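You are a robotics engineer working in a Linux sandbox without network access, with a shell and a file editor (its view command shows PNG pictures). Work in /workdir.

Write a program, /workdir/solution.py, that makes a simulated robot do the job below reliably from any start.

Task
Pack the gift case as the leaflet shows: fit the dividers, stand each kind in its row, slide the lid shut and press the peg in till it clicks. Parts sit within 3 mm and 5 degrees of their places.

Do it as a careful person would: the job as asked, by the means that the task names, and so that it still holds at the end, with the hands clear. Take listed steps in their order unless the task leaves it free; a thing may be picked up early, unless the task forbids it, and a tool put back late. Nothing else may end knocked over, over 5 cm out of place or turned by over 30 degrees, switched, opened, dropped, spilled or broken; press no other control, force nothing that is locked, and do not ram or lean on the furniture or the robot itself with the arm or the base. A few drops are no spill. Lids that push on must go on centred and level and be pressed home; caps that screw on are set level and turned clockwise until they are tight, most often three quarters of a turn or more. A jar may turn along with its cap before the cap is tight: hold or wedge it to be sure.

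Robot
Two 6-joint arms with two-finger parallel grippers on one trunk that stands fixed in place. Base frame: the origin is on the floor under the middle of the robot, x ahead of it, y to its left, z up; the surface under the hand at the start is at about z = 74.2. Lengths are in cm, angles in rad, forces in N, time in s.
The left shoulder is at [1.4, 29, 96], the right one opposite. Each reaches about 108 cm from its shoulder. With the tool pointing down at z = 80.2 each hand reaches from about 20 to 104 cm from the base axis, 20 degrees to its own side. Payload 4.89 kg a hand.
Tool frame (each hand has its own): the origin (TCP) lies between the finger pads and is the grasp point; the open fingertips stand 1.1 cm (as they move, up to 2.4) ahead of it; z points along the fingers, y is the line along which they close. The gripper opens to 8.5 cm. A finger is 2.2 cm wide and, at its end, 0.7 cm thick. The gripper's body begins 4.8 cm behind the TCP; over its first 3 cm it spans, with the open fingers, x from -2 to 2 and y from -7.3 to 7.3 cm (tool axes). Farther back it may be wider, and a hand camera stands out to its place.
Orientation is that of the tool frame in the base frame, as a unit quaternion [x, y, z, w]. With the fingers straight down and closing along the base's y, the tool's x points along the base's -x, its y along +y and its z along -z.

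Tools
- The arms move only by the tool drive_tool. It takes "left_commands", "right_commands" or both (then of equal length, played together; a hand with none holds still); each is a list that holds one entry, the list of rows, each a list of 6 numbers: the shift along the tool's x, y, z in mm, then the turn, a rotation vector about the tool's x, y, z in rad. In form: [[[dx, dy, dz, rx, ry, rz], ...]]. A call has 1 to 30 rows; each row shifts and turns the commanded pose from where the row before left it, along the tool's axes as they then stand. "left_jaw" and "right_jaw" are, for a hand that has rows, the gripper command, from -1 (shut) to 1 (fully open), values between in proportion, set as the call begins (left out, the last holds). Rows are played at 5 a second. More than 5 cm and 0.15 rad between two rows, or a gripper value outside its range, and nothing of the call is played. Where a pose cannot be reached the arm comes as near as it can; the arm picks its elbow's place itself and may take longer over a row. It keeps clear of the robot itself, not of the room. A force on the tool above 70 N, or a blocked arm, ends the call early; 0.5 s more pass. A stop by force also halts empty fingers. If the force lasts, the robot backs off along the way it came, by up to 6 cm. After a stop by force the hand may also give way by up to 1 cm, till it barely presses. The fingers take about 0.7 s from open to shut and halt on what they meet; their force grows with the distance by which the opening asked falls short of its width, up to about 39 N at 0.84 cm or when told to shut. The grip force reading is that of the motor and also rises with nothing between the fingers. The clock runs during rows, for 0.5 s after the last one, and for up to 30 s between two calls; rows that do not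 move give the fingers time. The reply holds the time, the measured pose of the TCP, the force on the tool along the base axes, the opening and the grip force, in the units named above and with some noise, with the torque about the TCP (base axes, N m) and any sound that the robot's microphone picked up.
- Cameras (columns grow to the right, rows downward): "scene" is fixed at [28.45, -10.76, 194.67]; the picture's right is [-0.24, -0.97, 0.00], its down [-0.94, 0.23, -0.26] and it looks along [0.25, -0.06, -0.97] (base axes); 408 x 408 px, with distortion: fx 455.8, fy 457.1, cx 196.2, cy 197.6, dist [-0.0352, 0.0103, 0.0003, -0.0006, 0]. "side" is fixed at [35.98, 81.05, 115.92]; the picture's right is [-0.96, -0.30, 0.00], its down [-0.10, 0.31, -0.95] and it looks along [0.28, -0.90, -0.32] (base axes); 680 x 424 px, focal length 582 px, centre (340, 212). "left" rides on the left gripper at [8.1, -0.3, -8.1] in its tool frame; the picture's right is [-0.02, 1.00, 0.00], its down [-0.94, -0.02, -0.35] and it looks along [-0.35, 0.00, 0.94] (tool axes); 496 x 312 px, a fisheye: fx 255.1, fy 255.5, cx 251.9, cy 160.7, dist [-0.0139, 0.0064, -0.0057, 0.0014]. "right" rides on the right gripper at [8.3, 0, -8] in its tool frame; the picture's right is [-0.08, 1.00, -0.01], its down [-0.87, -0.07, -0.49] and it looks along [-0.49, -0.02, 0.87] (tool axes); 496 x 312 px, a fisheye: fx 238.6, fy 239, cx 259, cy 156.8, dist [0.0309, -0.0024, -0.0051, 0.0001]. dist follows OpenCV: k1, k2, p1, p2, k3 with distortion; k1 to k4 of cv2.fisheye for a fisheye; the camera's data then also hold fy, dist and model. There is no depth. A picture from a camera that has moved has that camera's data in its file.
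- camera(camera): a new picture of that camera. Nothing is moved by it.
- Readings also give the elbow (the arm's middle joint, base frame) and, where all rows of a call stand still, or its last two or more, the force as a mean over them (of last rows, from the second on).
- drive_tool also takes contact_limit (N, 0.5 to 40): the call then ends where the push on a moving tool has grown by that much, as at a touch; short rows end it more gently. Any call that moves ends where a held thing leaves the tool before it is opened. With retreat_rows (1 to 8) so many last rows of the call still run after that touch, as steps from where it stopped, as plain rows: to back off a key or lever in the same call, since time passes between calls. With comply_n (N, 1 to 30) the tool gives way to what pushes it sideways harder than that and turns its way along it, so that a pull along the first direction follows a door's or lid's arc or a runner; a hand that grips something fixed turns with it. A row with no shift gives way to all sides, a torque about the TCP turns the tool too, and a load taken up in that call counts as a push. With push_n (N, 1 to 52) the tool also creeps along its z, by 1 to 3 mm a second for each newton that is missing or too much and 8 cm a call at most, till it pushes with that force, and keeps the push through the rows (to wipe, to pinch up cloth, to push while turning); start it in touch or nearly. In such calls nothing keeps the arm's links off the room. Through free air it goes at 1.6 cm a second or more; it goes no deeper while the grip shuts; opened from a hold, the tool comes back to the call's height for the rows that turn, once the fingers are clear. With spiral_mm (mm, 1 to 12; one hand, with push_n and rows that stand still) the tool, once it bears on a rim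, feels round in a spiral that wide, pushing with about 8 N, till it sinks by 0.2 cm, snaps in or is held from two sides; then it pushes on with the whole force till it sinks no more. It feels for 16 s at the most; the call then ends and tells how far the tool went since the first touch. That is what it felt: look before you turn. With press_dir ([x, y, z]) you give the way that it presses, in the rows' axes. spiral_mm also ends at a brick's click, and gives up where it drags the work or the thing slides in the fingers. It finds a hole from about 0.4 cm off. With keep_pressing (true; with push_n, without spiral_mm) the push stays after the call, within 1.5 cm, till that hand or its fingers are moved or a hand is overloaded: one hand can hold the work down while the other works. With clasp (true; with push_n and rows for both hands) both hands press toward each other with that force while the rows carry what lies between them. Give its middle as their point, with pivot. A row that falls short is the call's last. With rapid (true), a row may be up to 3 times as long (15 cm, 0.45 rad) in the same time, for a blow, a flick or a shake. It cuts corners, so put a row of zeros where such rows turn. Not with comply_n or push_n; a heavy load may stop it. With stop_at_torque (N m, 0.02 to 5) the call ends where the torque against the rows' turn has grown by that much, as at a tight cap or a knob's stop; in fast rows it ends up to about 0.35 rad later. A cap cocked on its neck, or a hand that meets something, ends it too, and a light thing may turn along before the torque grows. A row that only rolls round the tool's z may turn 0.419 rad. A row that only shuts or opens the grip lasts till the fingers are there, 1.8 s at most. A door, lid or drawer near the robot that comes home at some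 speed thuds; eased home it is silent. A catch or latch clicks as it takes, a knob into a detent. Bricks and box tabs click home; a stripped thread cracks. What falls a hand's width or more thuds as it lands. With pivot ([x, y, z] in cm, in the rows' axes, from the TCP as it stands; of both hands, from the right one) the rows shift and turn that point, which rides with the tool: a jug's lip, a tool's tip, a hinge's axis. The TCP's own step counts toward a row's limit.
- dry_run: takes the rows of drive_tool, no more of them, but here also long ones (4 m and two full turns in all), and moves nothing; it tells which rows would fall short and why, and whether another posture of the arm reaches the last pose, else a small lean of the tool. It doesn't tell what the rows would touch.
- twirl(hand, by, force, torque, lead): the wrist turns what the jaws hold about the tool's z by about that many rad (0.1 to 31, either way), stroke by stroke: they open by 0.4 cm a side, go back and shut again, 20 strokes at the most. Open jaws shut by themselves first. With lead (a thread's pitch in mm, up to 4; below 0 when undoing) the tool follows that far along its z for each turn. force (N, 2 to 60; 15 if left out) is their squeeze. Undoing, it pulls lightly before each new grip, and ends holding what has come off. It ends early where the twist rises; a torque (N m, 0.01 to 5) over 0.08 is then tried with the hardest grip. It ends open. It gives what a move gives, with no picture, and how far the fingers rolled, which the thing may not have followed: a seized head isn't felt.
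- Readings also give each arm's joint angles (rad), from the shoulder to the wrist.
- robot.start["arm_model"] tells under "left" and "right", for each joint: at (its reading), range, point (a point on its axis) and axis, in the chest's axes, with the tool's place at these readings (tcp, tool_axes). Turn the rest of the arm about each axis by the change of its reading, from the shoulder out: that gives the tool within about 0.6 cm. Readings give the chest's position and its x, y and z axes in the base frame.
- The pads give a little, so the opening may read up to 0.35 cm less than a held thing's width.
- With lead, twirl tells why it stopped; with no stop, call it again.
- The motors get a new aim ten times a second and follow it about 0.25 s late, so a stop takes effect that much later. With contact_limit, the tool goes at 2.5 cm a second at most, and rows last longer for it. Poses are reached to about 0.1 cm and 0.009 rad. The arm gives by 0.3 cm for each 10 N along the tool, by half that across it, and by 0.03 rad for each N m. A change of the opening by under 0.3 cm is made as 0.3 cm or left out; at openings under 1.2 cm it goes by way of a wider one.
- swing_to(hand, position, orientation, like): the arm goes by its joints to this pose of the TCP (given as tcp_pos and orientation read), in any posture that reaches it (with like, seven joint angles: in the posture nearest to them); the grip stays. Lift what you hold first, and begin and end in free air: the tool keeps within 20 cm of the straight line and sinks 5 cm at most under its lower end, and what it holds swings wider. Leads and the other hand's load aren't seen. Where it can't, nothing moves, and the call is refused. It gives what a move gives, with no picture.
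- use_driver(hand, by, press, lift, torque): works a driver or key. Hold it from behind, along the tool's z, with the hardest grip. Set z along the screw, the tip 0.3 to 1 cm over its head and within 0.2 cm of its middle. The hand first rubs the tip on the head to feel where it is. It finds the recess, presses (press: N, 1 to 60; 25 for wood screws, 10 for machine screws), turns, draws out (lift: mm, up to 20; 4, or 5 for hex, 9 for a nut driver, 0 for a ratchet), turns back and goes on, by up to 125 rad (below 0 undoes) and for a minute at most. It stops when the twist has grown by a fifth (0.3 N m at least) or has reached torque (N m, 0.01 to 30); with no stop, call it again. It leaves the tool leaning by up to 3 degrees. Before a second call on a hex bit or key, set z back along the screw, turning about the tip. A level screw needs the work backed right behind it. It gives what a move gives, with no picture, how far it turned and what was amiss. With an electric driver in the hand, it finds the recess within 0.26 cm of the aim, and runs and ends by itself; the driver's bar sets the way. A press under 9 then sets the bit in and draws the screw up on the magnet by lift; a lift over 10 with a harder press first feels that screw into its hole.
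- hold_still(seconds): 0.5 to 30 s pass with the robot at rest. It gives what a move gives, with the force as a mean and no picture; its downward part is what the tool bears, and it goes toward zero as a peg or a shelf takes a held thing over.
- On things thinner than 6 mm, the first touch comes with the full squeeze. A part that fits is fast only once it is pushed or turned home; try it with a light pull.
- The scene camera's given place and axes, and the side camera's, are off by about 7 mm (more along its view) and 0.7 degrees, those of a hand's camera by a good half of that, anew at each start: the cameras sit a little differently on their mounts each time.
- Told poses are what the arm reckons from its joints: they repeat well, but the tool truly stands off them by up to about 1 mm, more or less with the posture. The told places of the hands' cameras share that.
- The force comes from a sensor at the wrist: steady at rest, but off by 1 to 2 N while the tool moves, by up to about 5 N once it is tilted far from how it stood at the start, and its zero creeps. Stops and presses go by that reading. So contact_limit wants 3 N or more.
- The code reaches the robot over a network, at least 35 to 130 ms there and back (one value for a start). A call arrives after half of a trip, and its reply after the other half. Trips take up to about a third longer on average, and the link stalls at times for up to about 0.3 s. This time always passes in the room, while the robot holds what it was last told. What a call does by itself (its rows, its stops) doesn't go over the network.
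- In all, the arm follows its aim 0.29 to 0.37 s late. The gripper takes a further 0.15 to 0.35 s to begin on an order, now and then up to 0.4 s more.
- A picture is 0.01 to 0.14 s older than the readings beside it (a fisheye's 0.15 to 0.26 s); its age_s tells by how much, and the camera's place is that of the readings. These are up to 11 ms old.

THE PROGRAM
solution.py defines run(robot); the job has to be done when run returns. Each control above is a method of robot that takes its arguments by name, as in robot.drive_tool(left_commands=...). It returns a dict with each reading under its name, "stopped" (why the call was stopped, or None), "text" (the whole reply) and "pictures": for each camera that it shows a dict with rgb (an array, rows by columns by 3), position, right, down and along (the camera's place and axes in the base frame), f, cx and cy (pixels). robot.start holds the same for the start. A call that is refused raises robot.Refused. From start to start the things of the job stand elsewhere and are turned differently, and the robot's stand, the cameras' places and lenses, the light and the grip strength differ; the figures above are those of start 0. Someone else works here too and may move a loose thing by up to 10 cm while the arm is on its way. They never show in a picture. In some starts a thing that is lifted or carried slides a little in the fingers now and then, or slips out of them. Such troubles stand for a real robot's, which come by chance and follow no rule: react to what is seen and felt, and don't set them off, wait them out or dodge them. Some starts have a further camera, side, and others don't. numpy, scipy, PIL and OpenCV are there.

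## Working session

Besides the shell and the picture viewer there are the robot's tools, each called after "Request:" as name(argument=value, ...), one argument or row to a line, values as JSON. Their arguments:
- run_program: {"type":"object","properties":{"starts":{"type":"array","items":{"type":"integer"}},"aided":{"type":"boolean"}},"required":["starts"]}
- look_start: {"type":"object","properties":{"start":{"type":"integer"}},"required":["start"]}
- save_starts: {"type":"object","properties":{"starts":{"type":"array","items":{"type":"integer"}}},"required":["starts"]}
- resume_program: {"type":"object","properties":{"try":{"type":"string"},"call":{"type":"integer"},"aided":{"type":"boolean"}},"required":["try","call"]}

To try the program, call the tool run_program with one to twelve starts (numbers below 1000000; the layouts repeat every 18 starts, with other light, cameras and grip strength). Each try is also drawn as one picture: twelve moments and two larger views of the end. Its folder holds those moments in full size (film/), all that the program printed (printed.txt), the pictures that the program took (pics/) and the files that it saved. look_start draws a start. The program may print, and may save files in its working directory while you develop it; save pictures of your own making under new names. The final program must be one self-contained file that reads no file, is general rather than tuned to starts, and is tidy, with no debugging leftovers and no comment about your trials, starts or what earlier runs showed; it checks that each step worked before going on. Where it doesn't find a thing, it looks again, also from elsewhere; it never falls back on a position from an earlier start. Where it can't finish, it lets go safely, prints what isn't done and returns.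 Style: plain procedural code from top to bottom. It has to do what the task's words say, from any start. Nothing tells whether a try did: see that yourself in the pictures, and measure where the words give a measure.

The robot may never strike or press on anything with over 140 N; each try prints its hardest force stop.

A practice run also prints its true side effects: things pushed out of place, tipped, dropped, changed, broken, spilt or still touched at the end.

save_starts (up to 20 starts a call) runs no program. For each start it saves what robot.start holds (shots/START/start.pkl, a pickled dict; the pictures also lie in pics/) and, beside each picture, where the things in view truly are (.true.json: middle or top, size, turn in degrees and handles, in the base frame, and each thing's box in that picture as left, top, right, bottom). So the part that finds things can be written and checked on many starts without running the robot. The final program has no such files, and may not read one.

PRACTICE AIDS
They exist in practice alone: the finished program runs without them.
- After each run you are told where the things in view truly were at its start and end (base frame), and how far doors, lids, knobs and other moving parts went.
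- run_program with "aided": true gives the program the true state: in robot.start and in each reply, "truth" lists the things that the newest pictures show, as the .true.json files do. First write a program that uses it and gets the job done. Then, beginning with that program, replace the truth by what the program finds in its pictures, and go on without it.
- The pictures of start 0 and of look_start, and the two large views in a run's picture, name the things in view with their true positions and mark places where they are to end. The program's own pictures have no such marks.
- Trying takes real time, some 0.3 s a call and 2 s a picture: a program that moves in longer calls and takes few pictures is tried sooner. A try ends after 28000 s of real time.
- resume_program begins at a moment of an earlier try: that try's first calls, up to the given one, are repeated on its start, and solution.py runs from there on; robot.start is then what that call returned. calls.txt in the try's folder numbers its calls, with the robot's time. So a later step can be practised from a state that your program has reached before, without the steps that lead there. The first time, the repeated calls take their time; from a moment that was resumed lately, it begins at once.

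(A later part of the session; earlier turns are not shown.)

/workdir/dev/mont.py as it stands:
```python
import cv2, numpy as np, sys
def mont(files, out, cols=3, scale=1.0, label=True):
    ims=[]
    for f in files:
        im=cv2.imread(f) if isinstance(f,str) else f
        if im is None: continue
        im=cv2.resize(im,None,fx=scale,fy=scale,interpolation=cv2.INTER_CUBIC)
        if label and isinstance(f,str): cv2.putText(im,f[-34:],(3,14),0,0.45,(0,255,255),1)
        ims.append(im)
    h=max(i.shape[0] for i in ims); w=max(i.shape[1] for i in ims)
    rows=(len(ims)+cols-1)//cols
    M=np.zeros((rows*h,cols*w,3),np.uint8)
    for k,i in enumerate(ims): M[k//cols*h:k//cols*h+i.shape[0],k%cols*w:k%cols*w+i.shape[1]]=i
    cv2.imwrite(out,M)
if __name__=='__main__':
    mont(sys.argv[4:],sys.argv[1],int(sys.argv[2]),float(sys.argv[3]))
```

View /workdir/v/a.png

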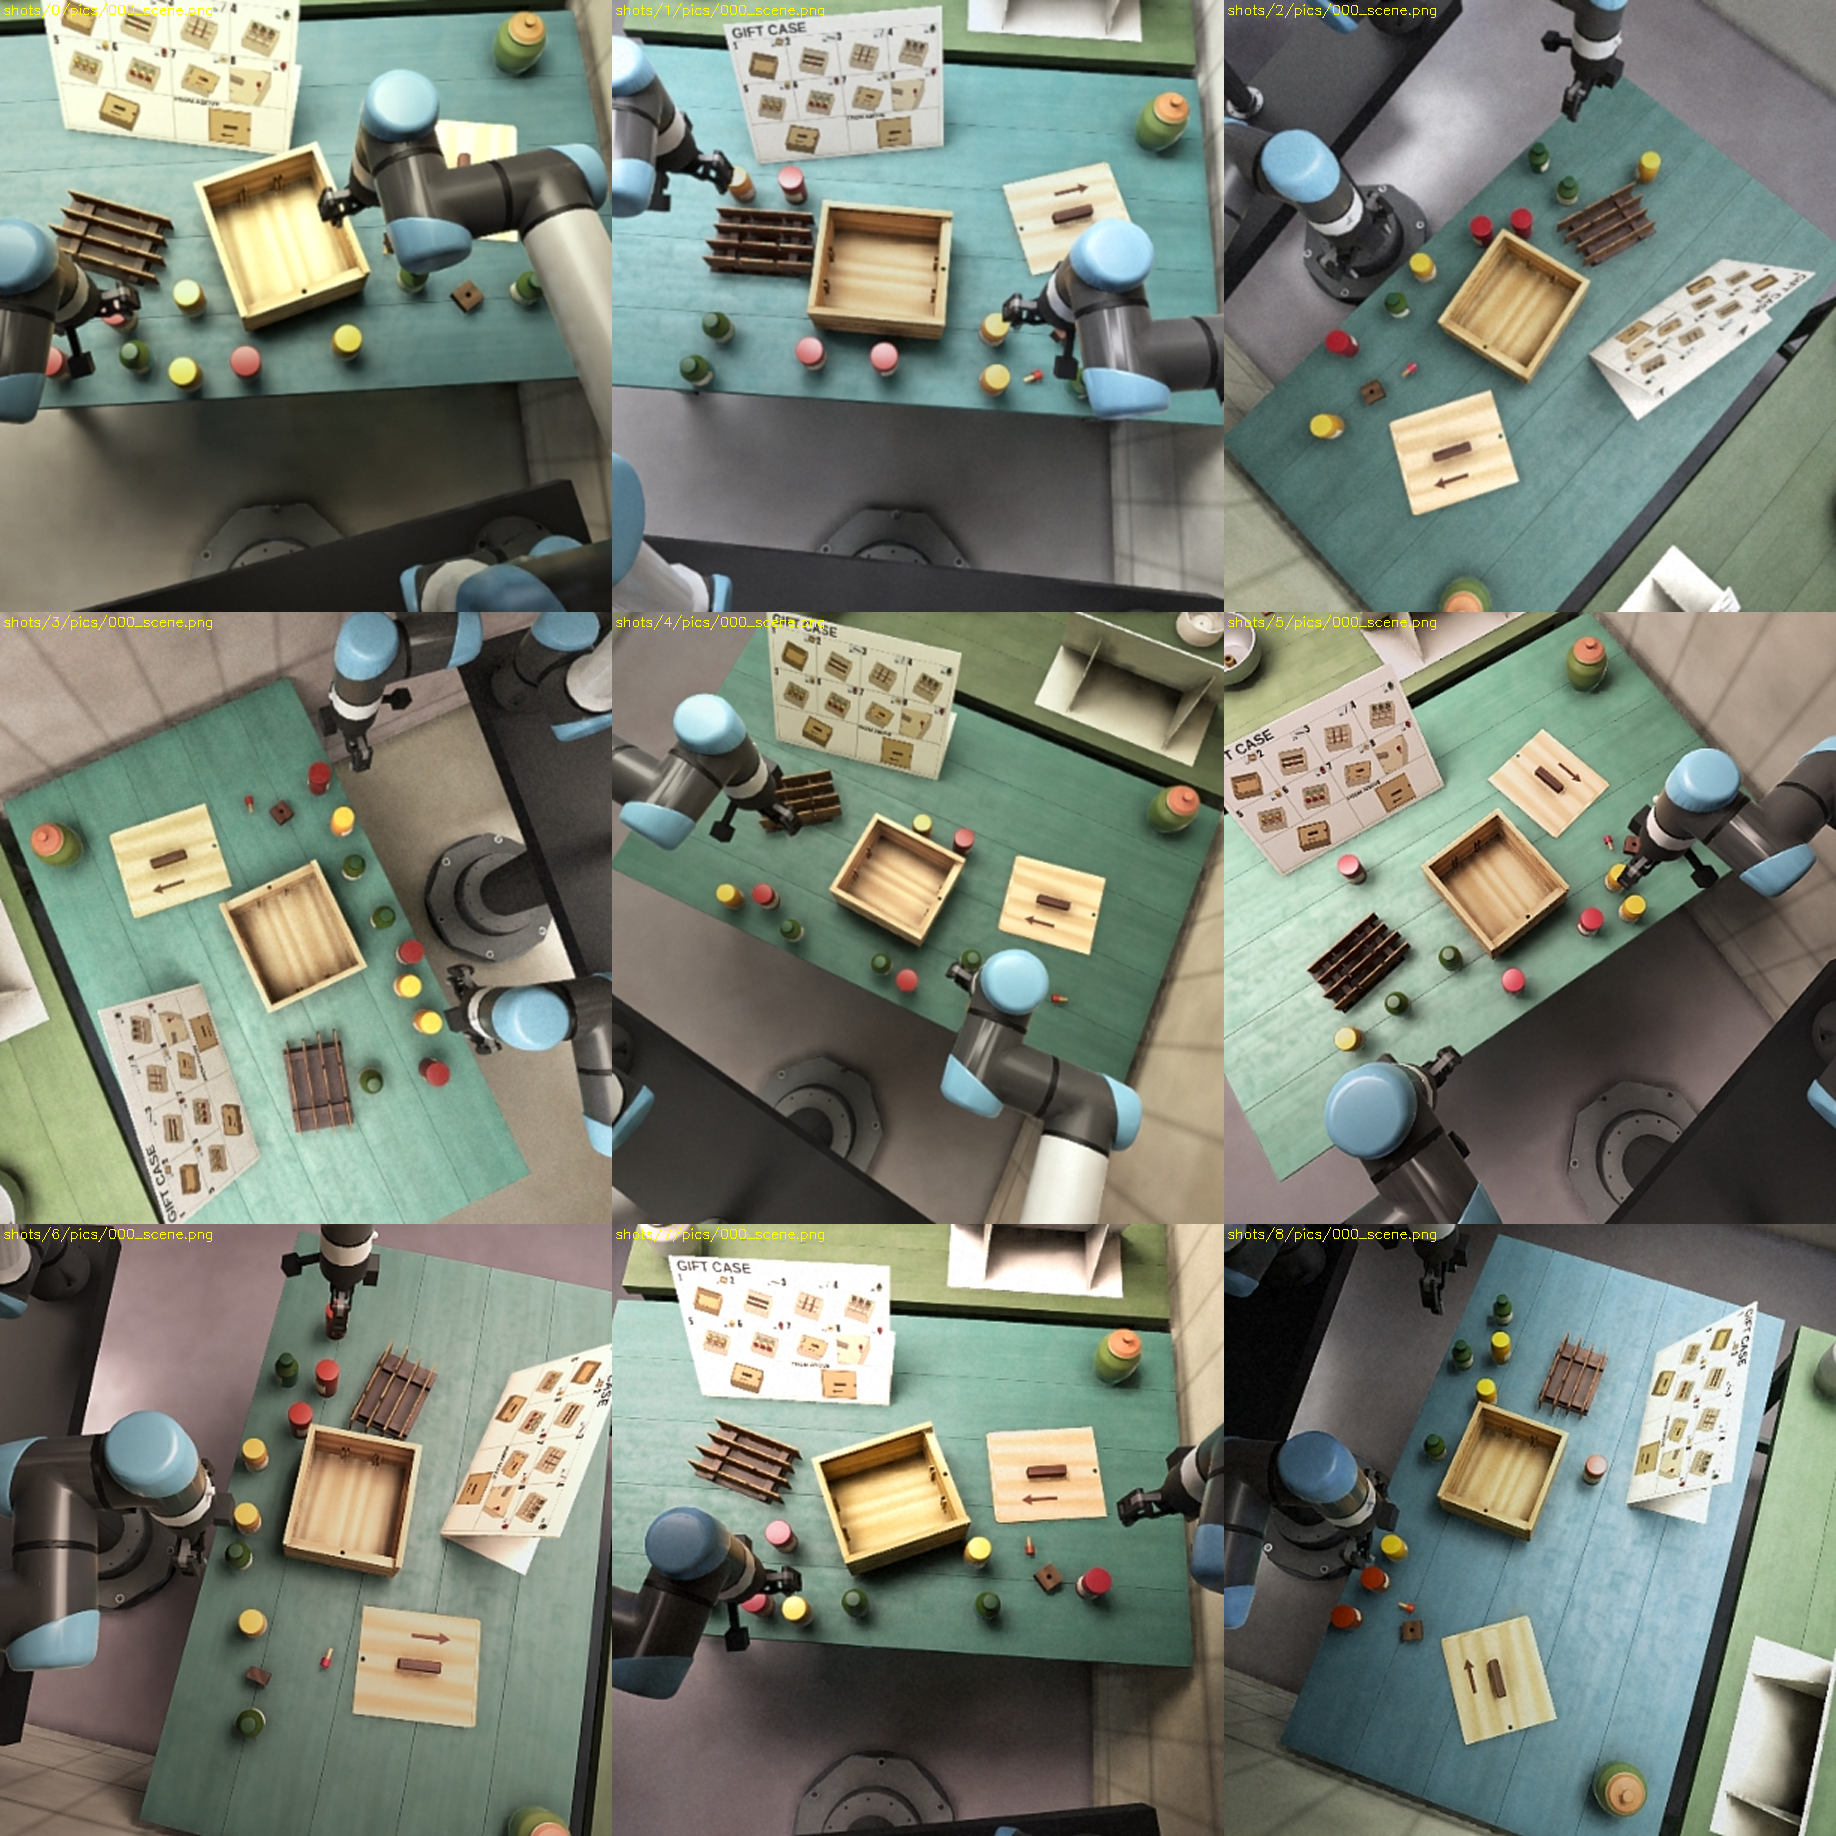

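View /workdir/v/c.png

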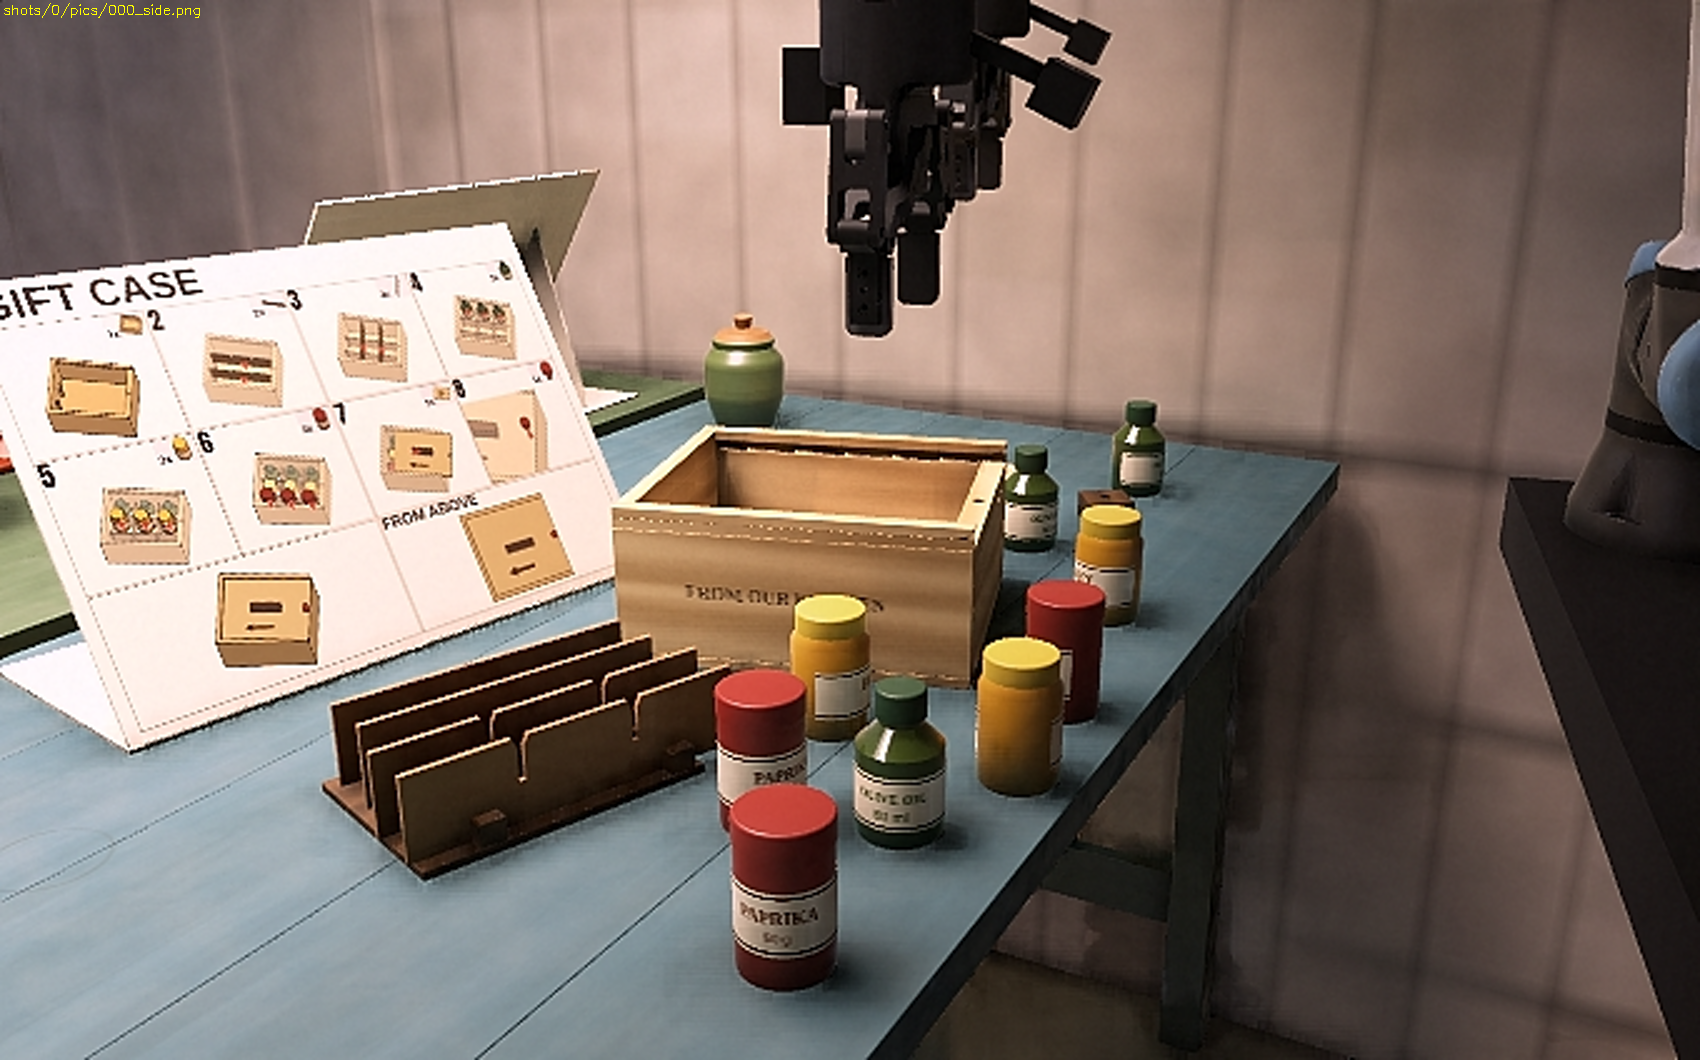

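View /workdir/v/b.png

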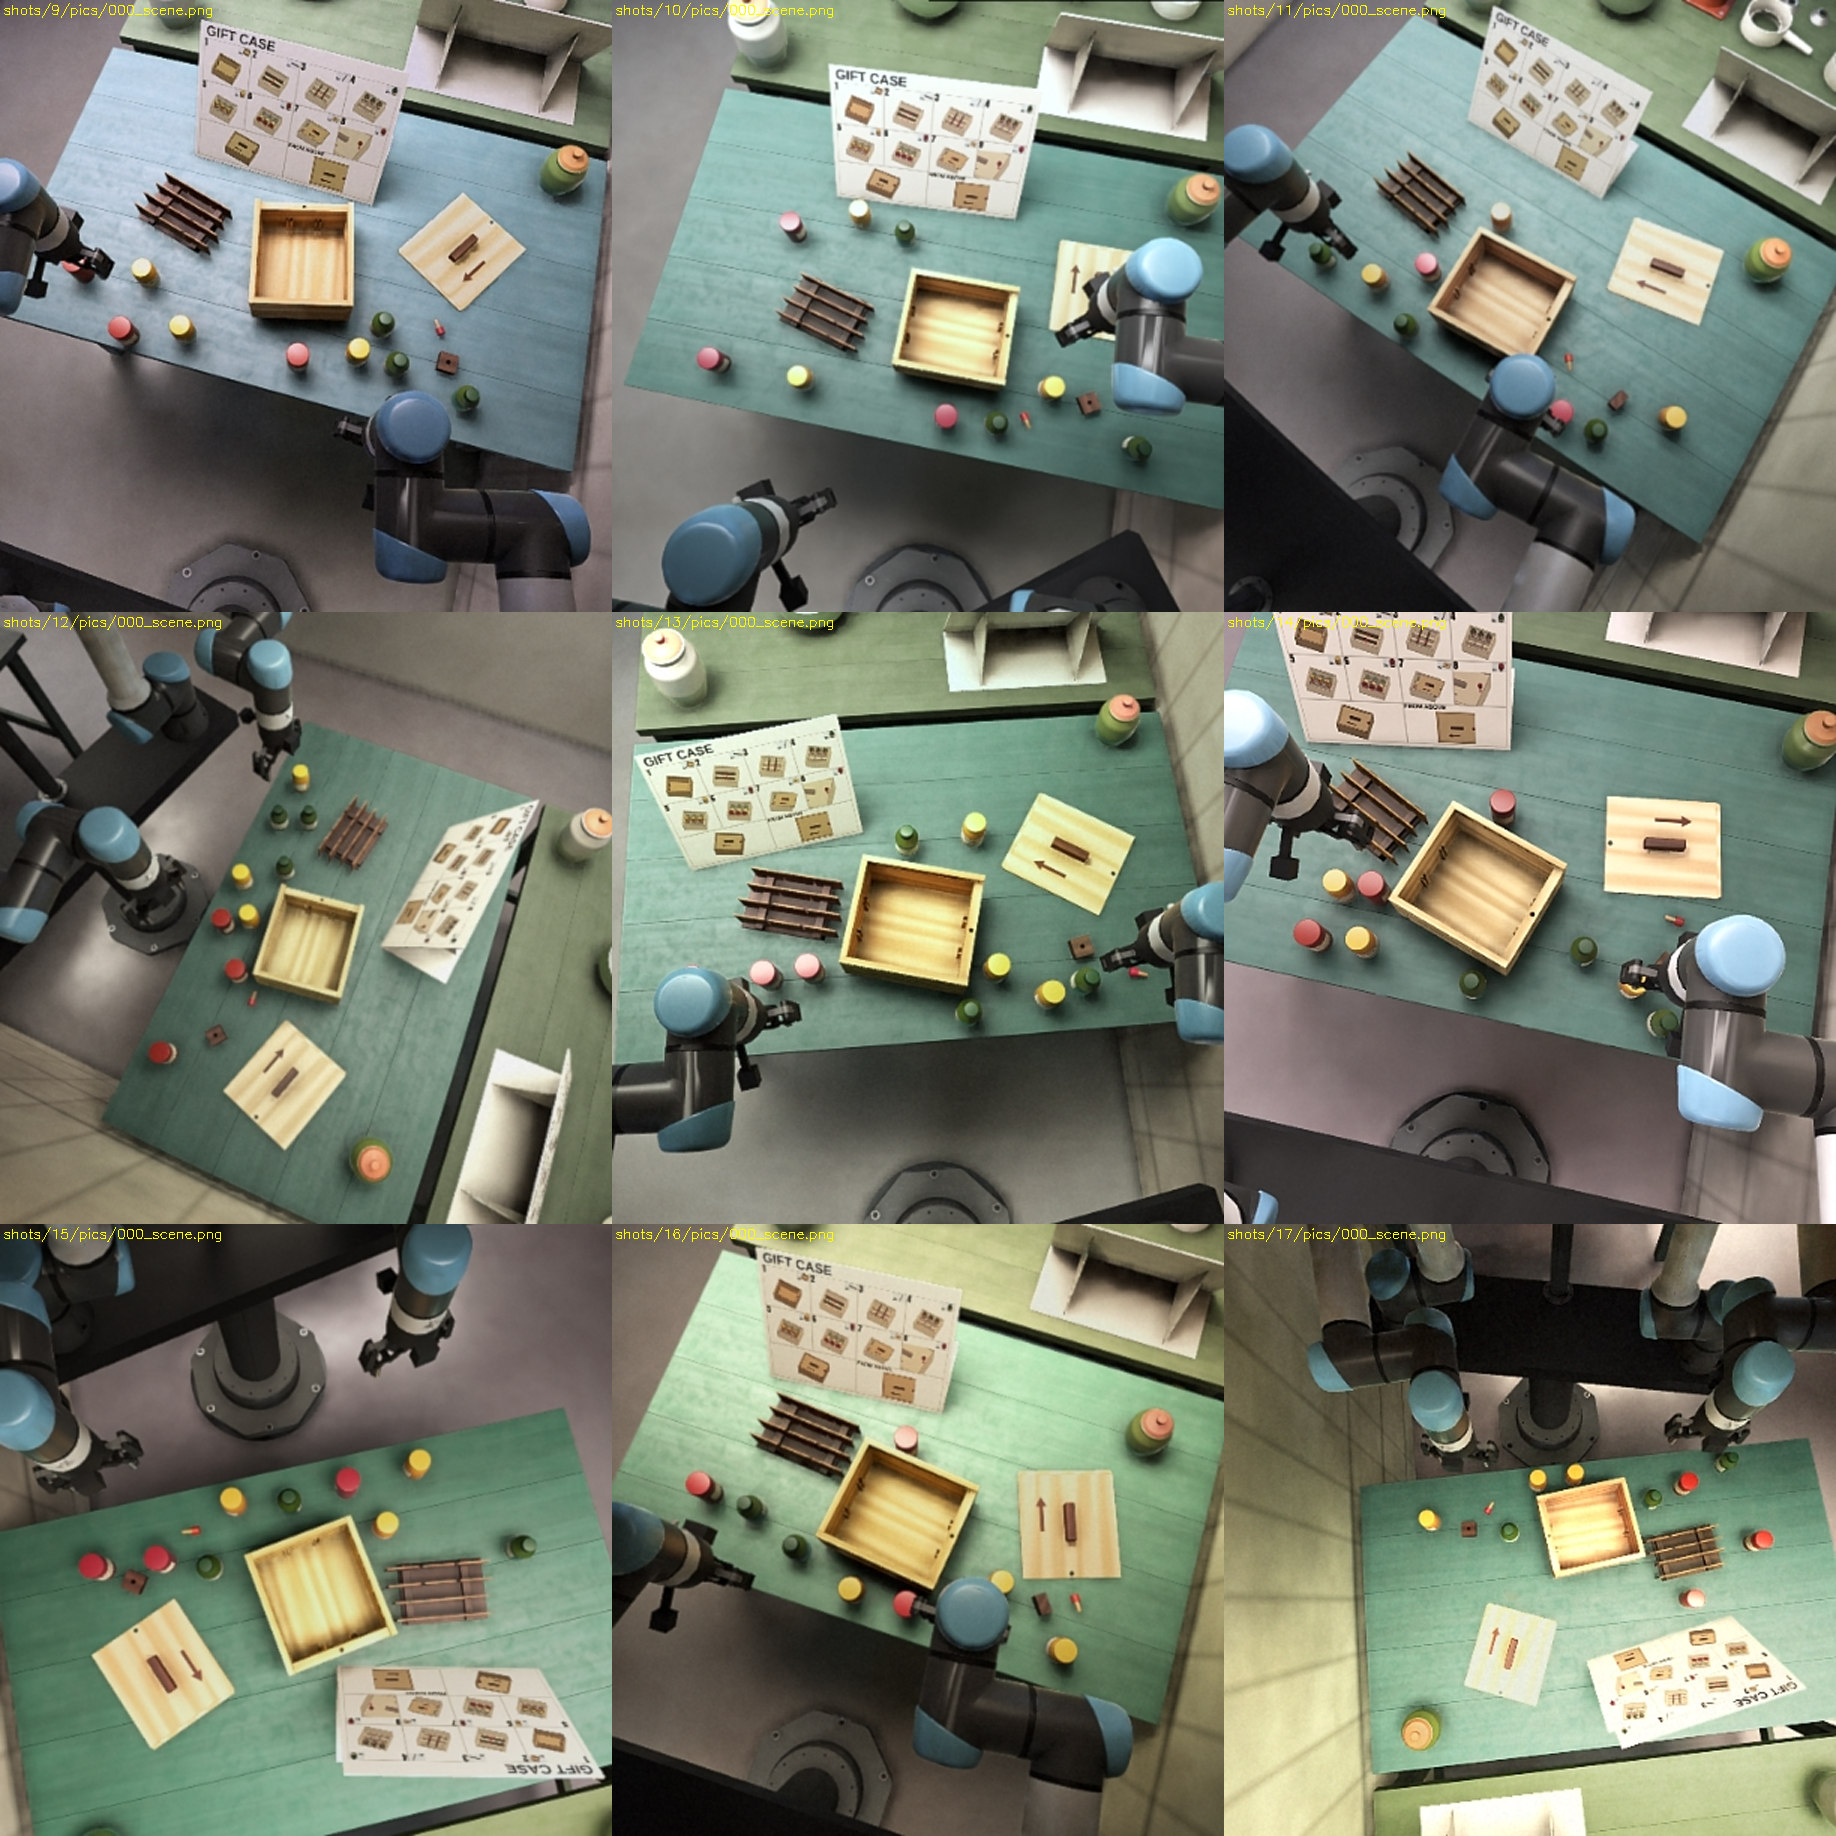

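```bash
cd /workdir; python3 dev/mont.py v/a.png 3 1 shots/{1..12}/pics/000_side.png
```

```text
(no output)
```

View /workdir/v/a.png

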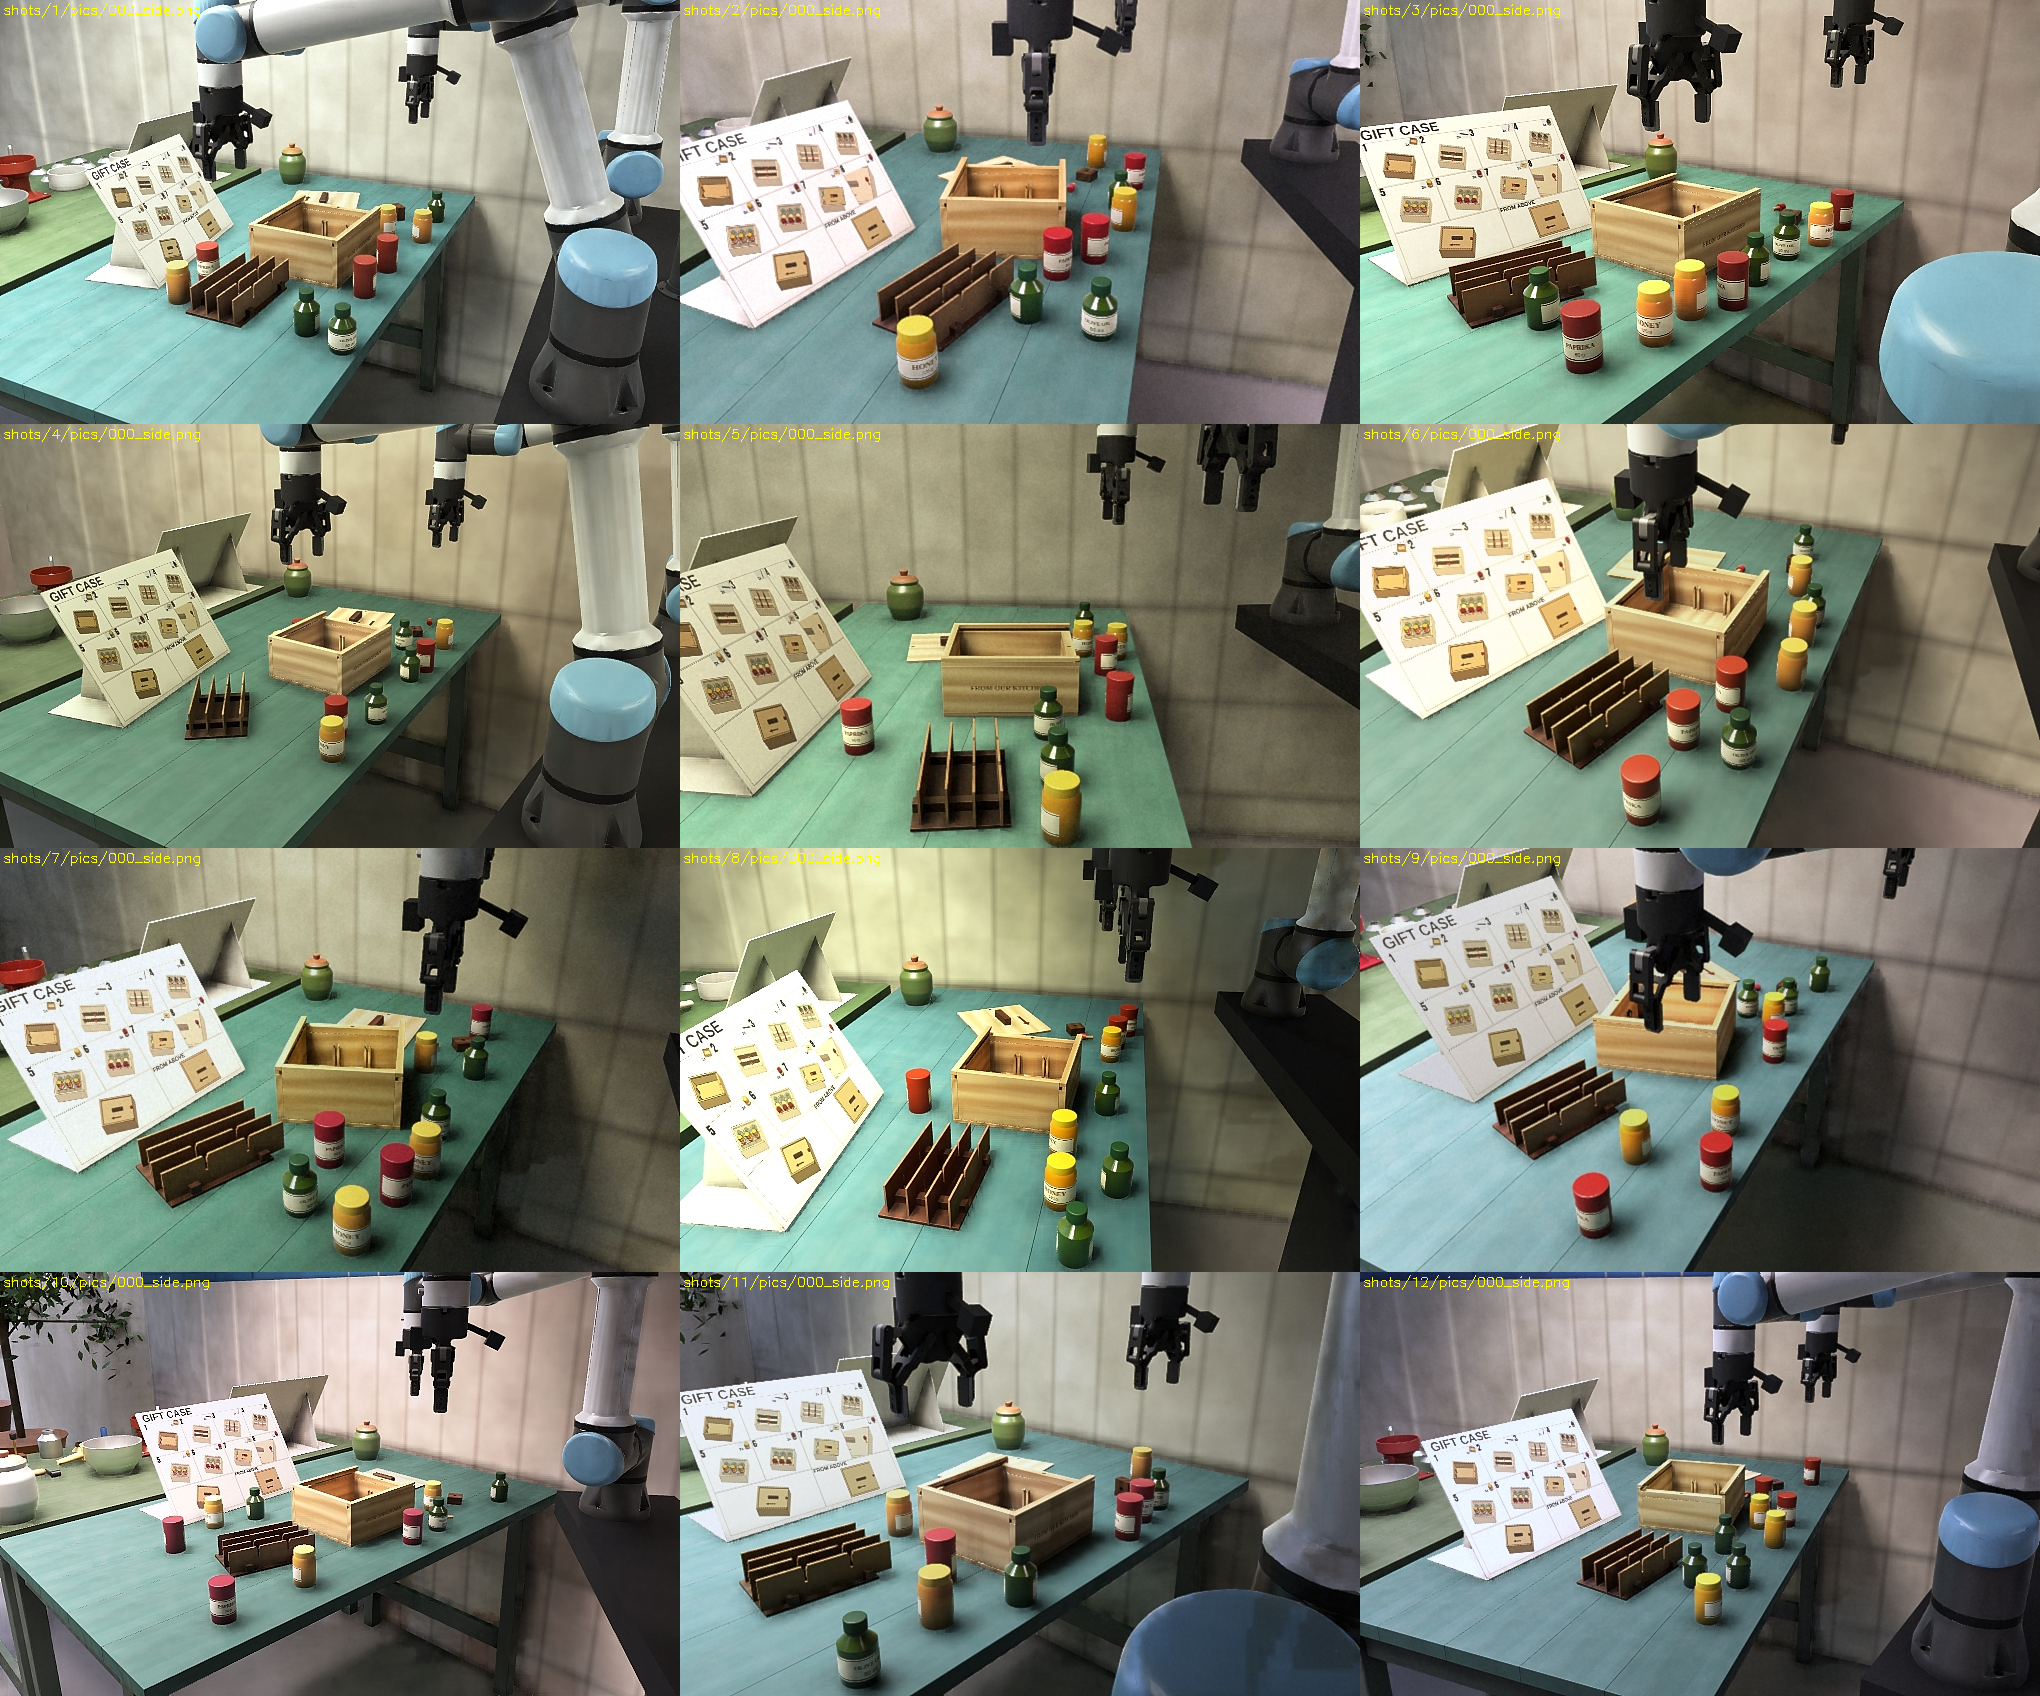

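Request:
save_starts(
  starts=[18,19,20,21,22,23,24,25,26,27,28,29,30,31,32,33,34,35,36,45],
)

```text
shots/18: start.pkl, pics/000_scene.true.json, pics/000_right.true.json, pics/000_left.true.json, pics/000_side.true.json
shots/19: start.pkl, pics/000_scene.true.json, pics/000_right.true.json, pics/000_left.true.json, pics/000_side.true.json
shots/20: start.pkl, pics/000_scene.true.json, pics/000_right.true.json, pics/000_left.true.json, pics/000_side.true.json
shots/21: start.pkl, pics/000_scene.true.json, pics/000_right.true.json, pics/000_left.true.json, pics/000_side.true.json
shots/22: start.pkl, pics/000_scene.true.json, pics/000_right.true.json, pics/000_left.true.json, pics/000_side.true.json
shots/23: start.pkl, pics/000_scene.true.json, pics/000_right.true.json, pics/000_left.true.json, pics/000_side.true.json
shots/24: start.pkl, pics/000_scene.true.json, pics/000_right.true.json, pics/000_left.true.json, pics/000_side.true.json
shots/25: start.pkl, pics/000_scene.true.json, pics/000_right.true.json, pics/000_left.true.json, pics/000_side.true.json
shots/26: start.pkl, pics/000_scene.true.json, pics/000_right.true.json, pics/000_left.true.json, pics/000_side.true.json
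shots/27: start.pkl, pics/000_scene.true.json, pics/000_right.true.json, pics/000_left.true.json, pics/000_side.true.json
shots/28: start.pkl, pics/000_scene.true.json, pics/000_right.true.json, pics/000_left.true.json, pics/000_side.true.json
shots/29: start.pkl, pics/000_scene.true.json, pics/000_right.true.json, pics/000_left.true.json, pics/000_side.true.json
shots/30: start.pkl, pics/000_scene.true.json, pics/000_right.true.json, pics/000_left.true.json, pics/000_side.true.json
shots/31: start.pkl, pics/000_scene.true.json, pics/000_right.true.json, pics/000_left.true.json, pics/000_side.true.json
shots/32: start.pkl, pics/000_scene.true.json, pics/000_right.true.json, pics/000_left.true.json, pics/000_side.true.json
shots/33: start.pkl, pics/000_scene.true.json, pics/000_right.true.json, pics/000_left.true.json, pics/000_side.true.json
shots/34: start.pkl, pics/000_scene.true.json, pics/000_right.true.json, pics/000_left.true.json, pics/000_side.true.json
shots/35: start.pkl, pics/000_scene.true.json, pics/000_right.true.json, pics/000_left.true.json, pics/000_side.true.json
shots/36: start.pkl, pics/000_scene.true.json, pics/000_right.true.json, pics/000_left.true.json, pics/000_side.true.json
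shots/45: start.pkl, pics/000_scene.true.json, pics/000_right.true.json, pics/000_left.true.json, pics/000_side.true.json
```

```bash
cd /workdir; cat > dev/tr.py <<'E'
import json,pickle,sys,os
def truth(s):
    T={}
    for c in ['scene','left','right','side']:
        f=f'/workdir/shots/{s}/pics/000_{c}.true.json'
        if os.path.exists(f):
          for t in json.load(open(f))['things']:
            T[(t['name'],tuple(t['centre']))]=t
    return T
if __name__=='__main__':
  for s in map(int,sys.argv[1:]):
    T=truth(s)
    d=pickle.load(open(f'shots/{s}/start.pkl','rb'))
    print('--',s,len(T),d['left_tcp_pos'],d['right_tcp_pos'],list(d['pictures']), d['pictures']['scene']['position'], d['pictures']['scene']['rgb'].shape,d['pictures']['left']['rgb'].shape)
    seen=set()
    for k,t in sorted(T.items()):
        if any(w in k[0] for w in ['jar','tin','bottle','divider']):
            if k[0] not in seen: print('  ',t['name'],t['size'],[kk[1][:2] for kk in T if kk[0]==k[0]],t['yaw'])
            seen.add(k[0])
        else: print('  ',t['name'],t['centre'],t['size'],t['yaw'],t['tilt'],t['foot_top_z'])
E
python3 dev/tr.py 0 18 36 9 27 45 10 28
```

```text
-- 0 16 [55.18, 10.39, 104.56] [59.96, -30.12, 106.74] ['scene', 'right', 'left', 'side'] [ 28.45 -10.76 194.67] (408, 408, 3) (312, 496, 3)
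   long divider [21.8, 0.3, 5.3] [(72.9, 13.4), (76.0, 11.6)] 59.0
   pine gift case [68.7, -19.2, 80.1] [25.5, 22.9, 11.8] -174.0 0 [74.2, 86.0]
   red locking peg [64.1, -38.5, 75.2] [1.9, 1.9, 3.8] -110.0 92 [74.0, 76.3]
   round paprika tin [5.1, 5.1, 8.4] [(62.3, 11.6), (48.4, -8.0), (56.5, 24.1)] 81.0
   short divider [19.8, 0.3, 5.3] [(79.1, 9.7), (82.2, 7.8)] 59.0
   sliding lid [73.6, -56.2, 75.7] [24.1, 21.2, 3.0] 161.0 0 [74.2, 77.2]
   small honey jar [5.1, 5.1, 8.4] [(47.7, -25.6), (62.3, -1.0), (49.3, 2.5)] 116.0
   small oil bottle [5.1, 5.1, 8.9] [(56.7, -40.6), (54.6, 10.3), (49.4, -60.1)] -92.0
-- 18 16 [53.05, 18.1, 111.46] [53.93, -40.19, 109.07] ['scene', 'right', 'left', 'side'] [ 24.34  -7.26 193.02] (408, 408, 3) (312, 496, 3)
   long divider [21.8, 0.3, 5.3] [(72.9, 13.4), (76.0, 11.6)] 59.0
   pine gift case [68.7, -19.2, 80.1] [25.5, 22.9, 11.8] -174.0 0 [74.2, 86.0]
   red locking peg [64.1, -38.5, 75.2] [1.9, 1.9, 3.8] -110.0 92 [74.0, 76.3]
   round paprika tin [5.1, 5.1, 8.4] [(62.3, 11.6), (48.4, -8.0), (56.5, 24.1)] 81.0
   short divider [19.8, 0.3, 5.3] [(79.1, 9.7), (82.2, 7.8)] 59.0
   sliding lid [73.6, -56.2, 75.7] [24.1, 21.2, 3.0] 161.0 0 [74.2, 77.2]
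   small honey jar [5.1, 5.1, 8.4] [(47.7, -25.6), (62.3, -1.0), (49.3, 2.5)] 116.0
   small oil bottle [5.1, 5.1, 8.9] [(56.7, -40.6), (54.6, 10.3), (49.4, -60.1)] -92.0
-- 36 16 [54.31, 13.93, 104.78] [49.76, -33.46, 103.8] ['scene', 'right', 'left', 'side'] [ 36.55 -13.99 196.91] (408, 408, 3) (312, 496, 3)
   long divider [21.8, 0.3, 5.3] [(72.9, 13.5), (76.0, 11.6)] 59.0
   pine gift case [68.7, -19.1, 80.1] [25.5, 22.9, 11.8] -174.0 0 [74.2, 86.0]
   red locking peg [64.1, -38.4, 75.2] [1.9, 1.9, 3.8] -109.0 92 [74.0, 76.3]
   round paprika tin [5.1, 5.1, 8.4] [(62.3, 11.7), (48.4, -8.0), (56.5, 24.1)] 81.0
   short divider [19.8, 0.3, 5.3] [(79.1, 9.7), (82.2, 7.9)] 59.0
   sliding lid [73.7, -56.2, 75.7] [24.1, 21.2, 3.0] 161.0 0 [74.2, 77.2]
   small honey jar [5.1, 5.1, 8.4] [(47.7, -25.6), (62.3, -0.9), (49.3, 2.5)] 116.0
   small oil bottle [5.1, 5.1, 8.9] [(56.7, -40.6), (54.6, 10.4), (49.4, -60.1)] -92.0
-- 9 16 [67.66, 41.48, 103.7] [53.87, -15.4, 106.41] ['scene', 'right', 'left', 'side'] [ 43.82  -4.94 195.77] (408, 408, 3) (312, 496, 3)
   long divider [20.3, 0.3, 4.9] [(88.8, 38.1), (92.1, 37.2)] 75.0
   pine gift case [89.4, 7.5, 80.1] [23.6, 21.3, 10.9] 15.0 0 [74.6, 85.5]
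   red locking peg [85.2, -25.0, 75.5] [1.8, 1.8, 3.5] -66.0 92 [74.4, 76.6]
   round paprika tin [4.8, 4.8, 7.8] [(63.1, 38.8), (68.7, 2.0), (73.6, 54.0)] -115.0
   short divider [18.4, 0.3, 4.9] [(95.3, 36.4), (98.5, 35.5)] 75.0
   sliding lid [104.8, -26.1, 76.0] [22.4, 19.7, 2.8] -30.0 0 [74.6, 77.4]
   small honey jar [4.7, 4.7, 7.8] [(73.7, -9.5), (76.6, 39.4), (67.2, 27.1)] -173.0
   small oil bottle [4.7, 4.7, 8.3] [(71.2, -33.5), (81.2, -13.0), (73.7, -18.0)] 22.0
-- 27 16 [59.24, 32.63, 112.58] [62.64, -24.49, 109.44] ['scene', 'right', 'left', 'side'] [ 55.15 -22.76 195.42] (408, 408, 3) (312, 496, 3)
   long divider [20.3, 0.3, 4.9] [(88.8, 38.1), (92.1, 37.2)] 75.0
   pine gift case [89.4, 7.5, 80.1] [23.6, 21.3, 10.9] 15.0 0 [74.6, 85.5]
   red locking peg [85.2, -25.0, 75.5] [1.8, 1.8, 3.5] -66.0 92 [74.4, 76.6]
   round paprika tin [4.8, 4.8, 7.8] [(63.1, 38.8), (68.7, 2.0), (73.6, 54.0)] -115.0
   short divider [18.4, 0.3, 4.9] [(95.3, 36.4), (98.5, 35.5)] 75.0
   sliding lid [104.8, -26.1, 76.0] [22.4, 19.7, 2.8] -30.0 0 [74.6, 77.4]
   small honey jar [4.7, 4.7, 7.8] [(73.7, -9.5), (76.6, 39.4), (67.2, 27.1)] -173.0
   small oil bottle [4.7, 4.7, 8.3] [(71.2, -33.5), (81.2, -13.0), (73.7, -18.0)] 22.0
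-- 45 16 [64.91, 35.36, 105.91] [54.66, -12.2, 105.59] ['scene', 'right', 'left', 'side'] [ 75.67   1.23 202.81] (408, 408, 3) (312, 496, 3)
   long divider [20.3, 0.3, 4.9] [(88.8, 38.1), (92.1, 37.2)] 75.0
   pine gift case [89.4, 7.5, 80.1] [23.6, 21.3, 10.9] 15.0 0 [74.6, 85.5]
   red locking peg [85.2, -25.0, 75.5] [1.8, 1.8, 3.5] -66.0 92 [74.4, 76.6]
   round paprika tin [4.8, 4.8, 7.8] [(63.1, 38.8), (68.7, 2.0), (73.6, 54.0)] -115.0
   short divider [18.4, 0.3, 4.9] [(95.3, 36.4), (98.5, 35.5)] 75.0
   sliding lid [104.8, -26.1, 76.0] [22.4, 19.7, 2.8] -30.0 0 [74.6, 77.4]
   small honey jar [4.7, 4.7, 7.8] [(73.7, -9.5), (76.6, 39.4), (67.2, 27.1)] -173.0
   small oil bottle [4.7, 4.7, 8.3] [(71.2, -33.5), (81.2, -13.0), (73.7, -18.0)] 22.0
-- 10 16 [47.28, -4.13, 111.27] [53.5, -57.71, 104.96] ['scene', 'right', 'left', 'side'] [ 46.3  -24.97 191.43] (408, 408, 3) (312, 496, 3)
   long divider [19.6, 0.3, 4.8] [(80.4, -14.1), (82.4, -16.6)] 39.0
   pine gift case [67.3, -41.1, 78.7] [22.9, 20.6, 10.6] -126.0 0 [73.4, 84.0]
   red locking peg [44.2, -46.7, 74.3] [1.7, 1.7, 3.4] -4.0 92 [73.4, 75.2]
   round paprika tin [4.6, 4.6, 7.5] [(52.0, -31.4), (104.6, -18.6), (83.4, 7.8)] 105.0
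   short divider [17.8, 0.3, 4.8] [(84.5, -19.1), (86.5, -21.7)] 39.0
   sliding lid [62.9, -74.6, 74.8] [21.7, 19.1, 2.7] 145.0 0 [73.4, 76.1]
   small honey jar [4.6, 4.6, 7.5] [(47.8, -53.9), (101.0, -33.5), (72.2, -7.4)] -154.0
   small oil bottle [4.6, 4.6, 8.0] [(29.6, -64.0), (92.7, -40.9), (46.3, -40.3)] 29.0
-- 28 16 [47.42, -1.94, 110.37] [58.42, -50.9, 106.31] ['scene', 'right', 'left', 'side'] [ 70.29   2.36 186.95] (408, 408, 3) (312, 496, 3)
   long divider [19.6, 0.3, 4.8] [(80.4, -14.1), (82.4, -16.6)] 39.0
   pine gift case [67.3, -41.1, 78.7] [22.9, 20.6, 10.6] -126.0 0 [73.4, 84.0]
   red locking peg [44.2, -46.7, 74.3] [1.7, 1.7, 3.4] -4.0 92 [73.4, 75.2]
   round paprika tin [4.6, 4.6, 7.5] [(52.0, -31.4), (104.6, -18.6), (83.4, 7.8)] 105.0
   short divider [17.8, 0.3, 4.8] [(84.5, -19.1), (86.5, -21.7)] 39.0
   sliding lid [62.9, -74.6, 74.8] [21.7, 19.1, 2.7] 145.0 0 [73.4, 76.1]
   small honey jar [4.6, 4.6, 7.5] [(47.8, -53.9), (101.0, -33.5), (72.2, -7.4)] -154.0
   small oil bottle [4.6, 4.6, 8.0] [(29.6, -64.0), (92.7, -40.9), (46.3, -40.3)] 29.0
```

```bash
cd /workdir; cat > dev/base0.py <<'E'
import numpy as np, cv2, pickle, time
from scipy.spatial.transform import Rotation as Rot

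def pose_of(r, h):
    return np.array(r[h+'_tcp_pos'], float), Rot.from_quat(r[h+'_orientation']).as_matrix()
def down(yaw, pitch=0.0, roll=0.0):
    R = Rot.from_euler('z', yaw).as_matrix() @ np.diag([-1., 1, -1])
    return R @ Rot.from_euler('y', -pitch).as_matrix() @ Rot.from_euler('x', roll).as_matrix()
S = {}
def go(robot, h, p, R, jaw=None, step=4.5, hold=1, **kw):
    p0, R0 = pose_of(S['r'], h)
    p = np.array(p, float)
    w = Rot.from_matrix(R0.T @ R).as_rotvec()
    n = int(max(1, np.ceil(np.linalg.norm(p-p0)/step), np.ceil(np.linalg.norm(w)/0.14)))
    rows = []
    for i in range(n):
        Ri = R0 @ Rot.from_rotvec(w*i/n).as_matrix()
        rows.append([float(v) for v in np.r_[Ri.T @ (p-p0)/n*10, w/n]])
    rows += [[0.]*6]*hold
    while rows:
        a = {h+'_commands': [rows[:30]]}
        if jaw is not None: a[h+'_jaw'] = jaw
        t=time.time()
        r = robot.drive_tool(**a, **kw); rows = rows[30:]
        S['r'] = r
        if r['stopped']: break
    p1,R1=pose_of(r,h)
    print('go',h,p,'err',(p1-p).round(3),Rot.from_matrix(R.T@R1).as_rotvec().round(4),r['stopped'],'t',r['time'],'real',round(time.time()-t,2),list(r.get('pictures',{})),r[h+'_width'],r[h+'_wrist_force'])
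    return r
PICS=[]
def snap(robot, c, tag=''):
    t=time.time()
    r = robot.camera(camera=c)
    P = dict(r['pictures'][c]); P['cam']=c; P['tag']=tag
    P['read']={k:v for k,v in r.items() if k not in ('pictures',)}
    P['last']={k:v for k,v in S['r'].items() if k not in ('pictures',)}
    PICS.append(P)
    print('snap',len(PICS)-1,c,tag,round(time.time()-t,2))
    pickle.dump(PICS,open('pics.pkl','wb'))
    return r
def lookat(robot,h,target,dist,yaw,el,tag='',**kw):
    """camera looks at target from distance, heading yaw, tilted el from straight down"""
    P=robot.start['pictures'][h]; p0,R0=pose_of(robot.start,h)
    c=R0.T@(P['position']-p0); a=R0.T@P['along']
    tilt=np.arctan2(-a[0],a[2])
    R=down(yaw,el-tilt)
    p=np.array(target)-R@a*dist-R@c
    go(robot,h,p,R,hold=2,**kw)
    return snap(robot,h,tag)
E
cat dev/base0.py > solution.py; cat >> solution.py <<'E'
def run(robot):
    S['r']=robot.start
    print([a for a in dir(robot) if not a.startswith('_')])
    r=go(robot,'right',[50,-45,108],down(0)); print(r['text']); print({k:v for k,v in r.items() if k not in('text','pictures')})
    C=np.array([67.5,7,82])
    r=lookat(robot,'left',C,30,0,0,'case'); print(r['text']); print({k:v for k,v in r.items() if k not in('text','pictures')})
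    lookat(robot,'left',C,22,0,0.1,'case')
    lookat(robot,'left',C,22,-1.57,0.1,'case')
    lookat(robot,'left',C+[0,-11,0],17,-1.57,0.6,'open end inside')
    lookat(robot,'left',C+[0,11,2],22,-1.57,0.6,'closed end outside')
    lookat(robot,'left',C+[10,0,2],17,0,0.7,'back wall inside')
    lookat(robot,'left',C,22,1.57,0.1,'case')
    lookat(robot,'left',C+[0,11,0],17,1.57,0.6,'closed end inside')
    lookat(robot,'left',C+[0,-12,2],18,1.57,0.8,'open end outside')
    lookat(robot,'left',C+[10,-12,2],15,1.57,0.8,'open end outside corner')
    D=np.array([72.4,31.4,79])
    lookat(robot,'left',D,30,0,0.0,'rack')
    lookat(robot,'left',D,22,0,0.0,'rack')
    lookat(robot,'left',D,22,0,0.6,'rack')
    lookat(robot,'left',[105,18,88],32,0,1.0,'leaflet')
    go(robot,'left',[50,45,108],down(0))
    snap(robot,'scene')
    L=np.array([85,-29.9,75])
    lookat(robot,'right',L,24,0,0.2,'lid')
    lookat(robot,'right',L,20,0,0.7,'lid')
    G=np.array([50.9,-23.2,75.3])
    lookat(robot,'right',G,26,0,0.2,'peg')
    lookat(robot,'right',G,22,0,0.2,'peg',jaw=-1)
    lookat(robot,'right',G,22,1.57,0.2,'peg',jaw=0)
    r=robot.dry_run(right_commands=[[[0,-500,0,0,0,0],[0,1200,0,0,0,0]]]); print(r)
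    r=robot.hold_still(seconds=0.5); print(r['text'])
E
```

```text
(no output)
```

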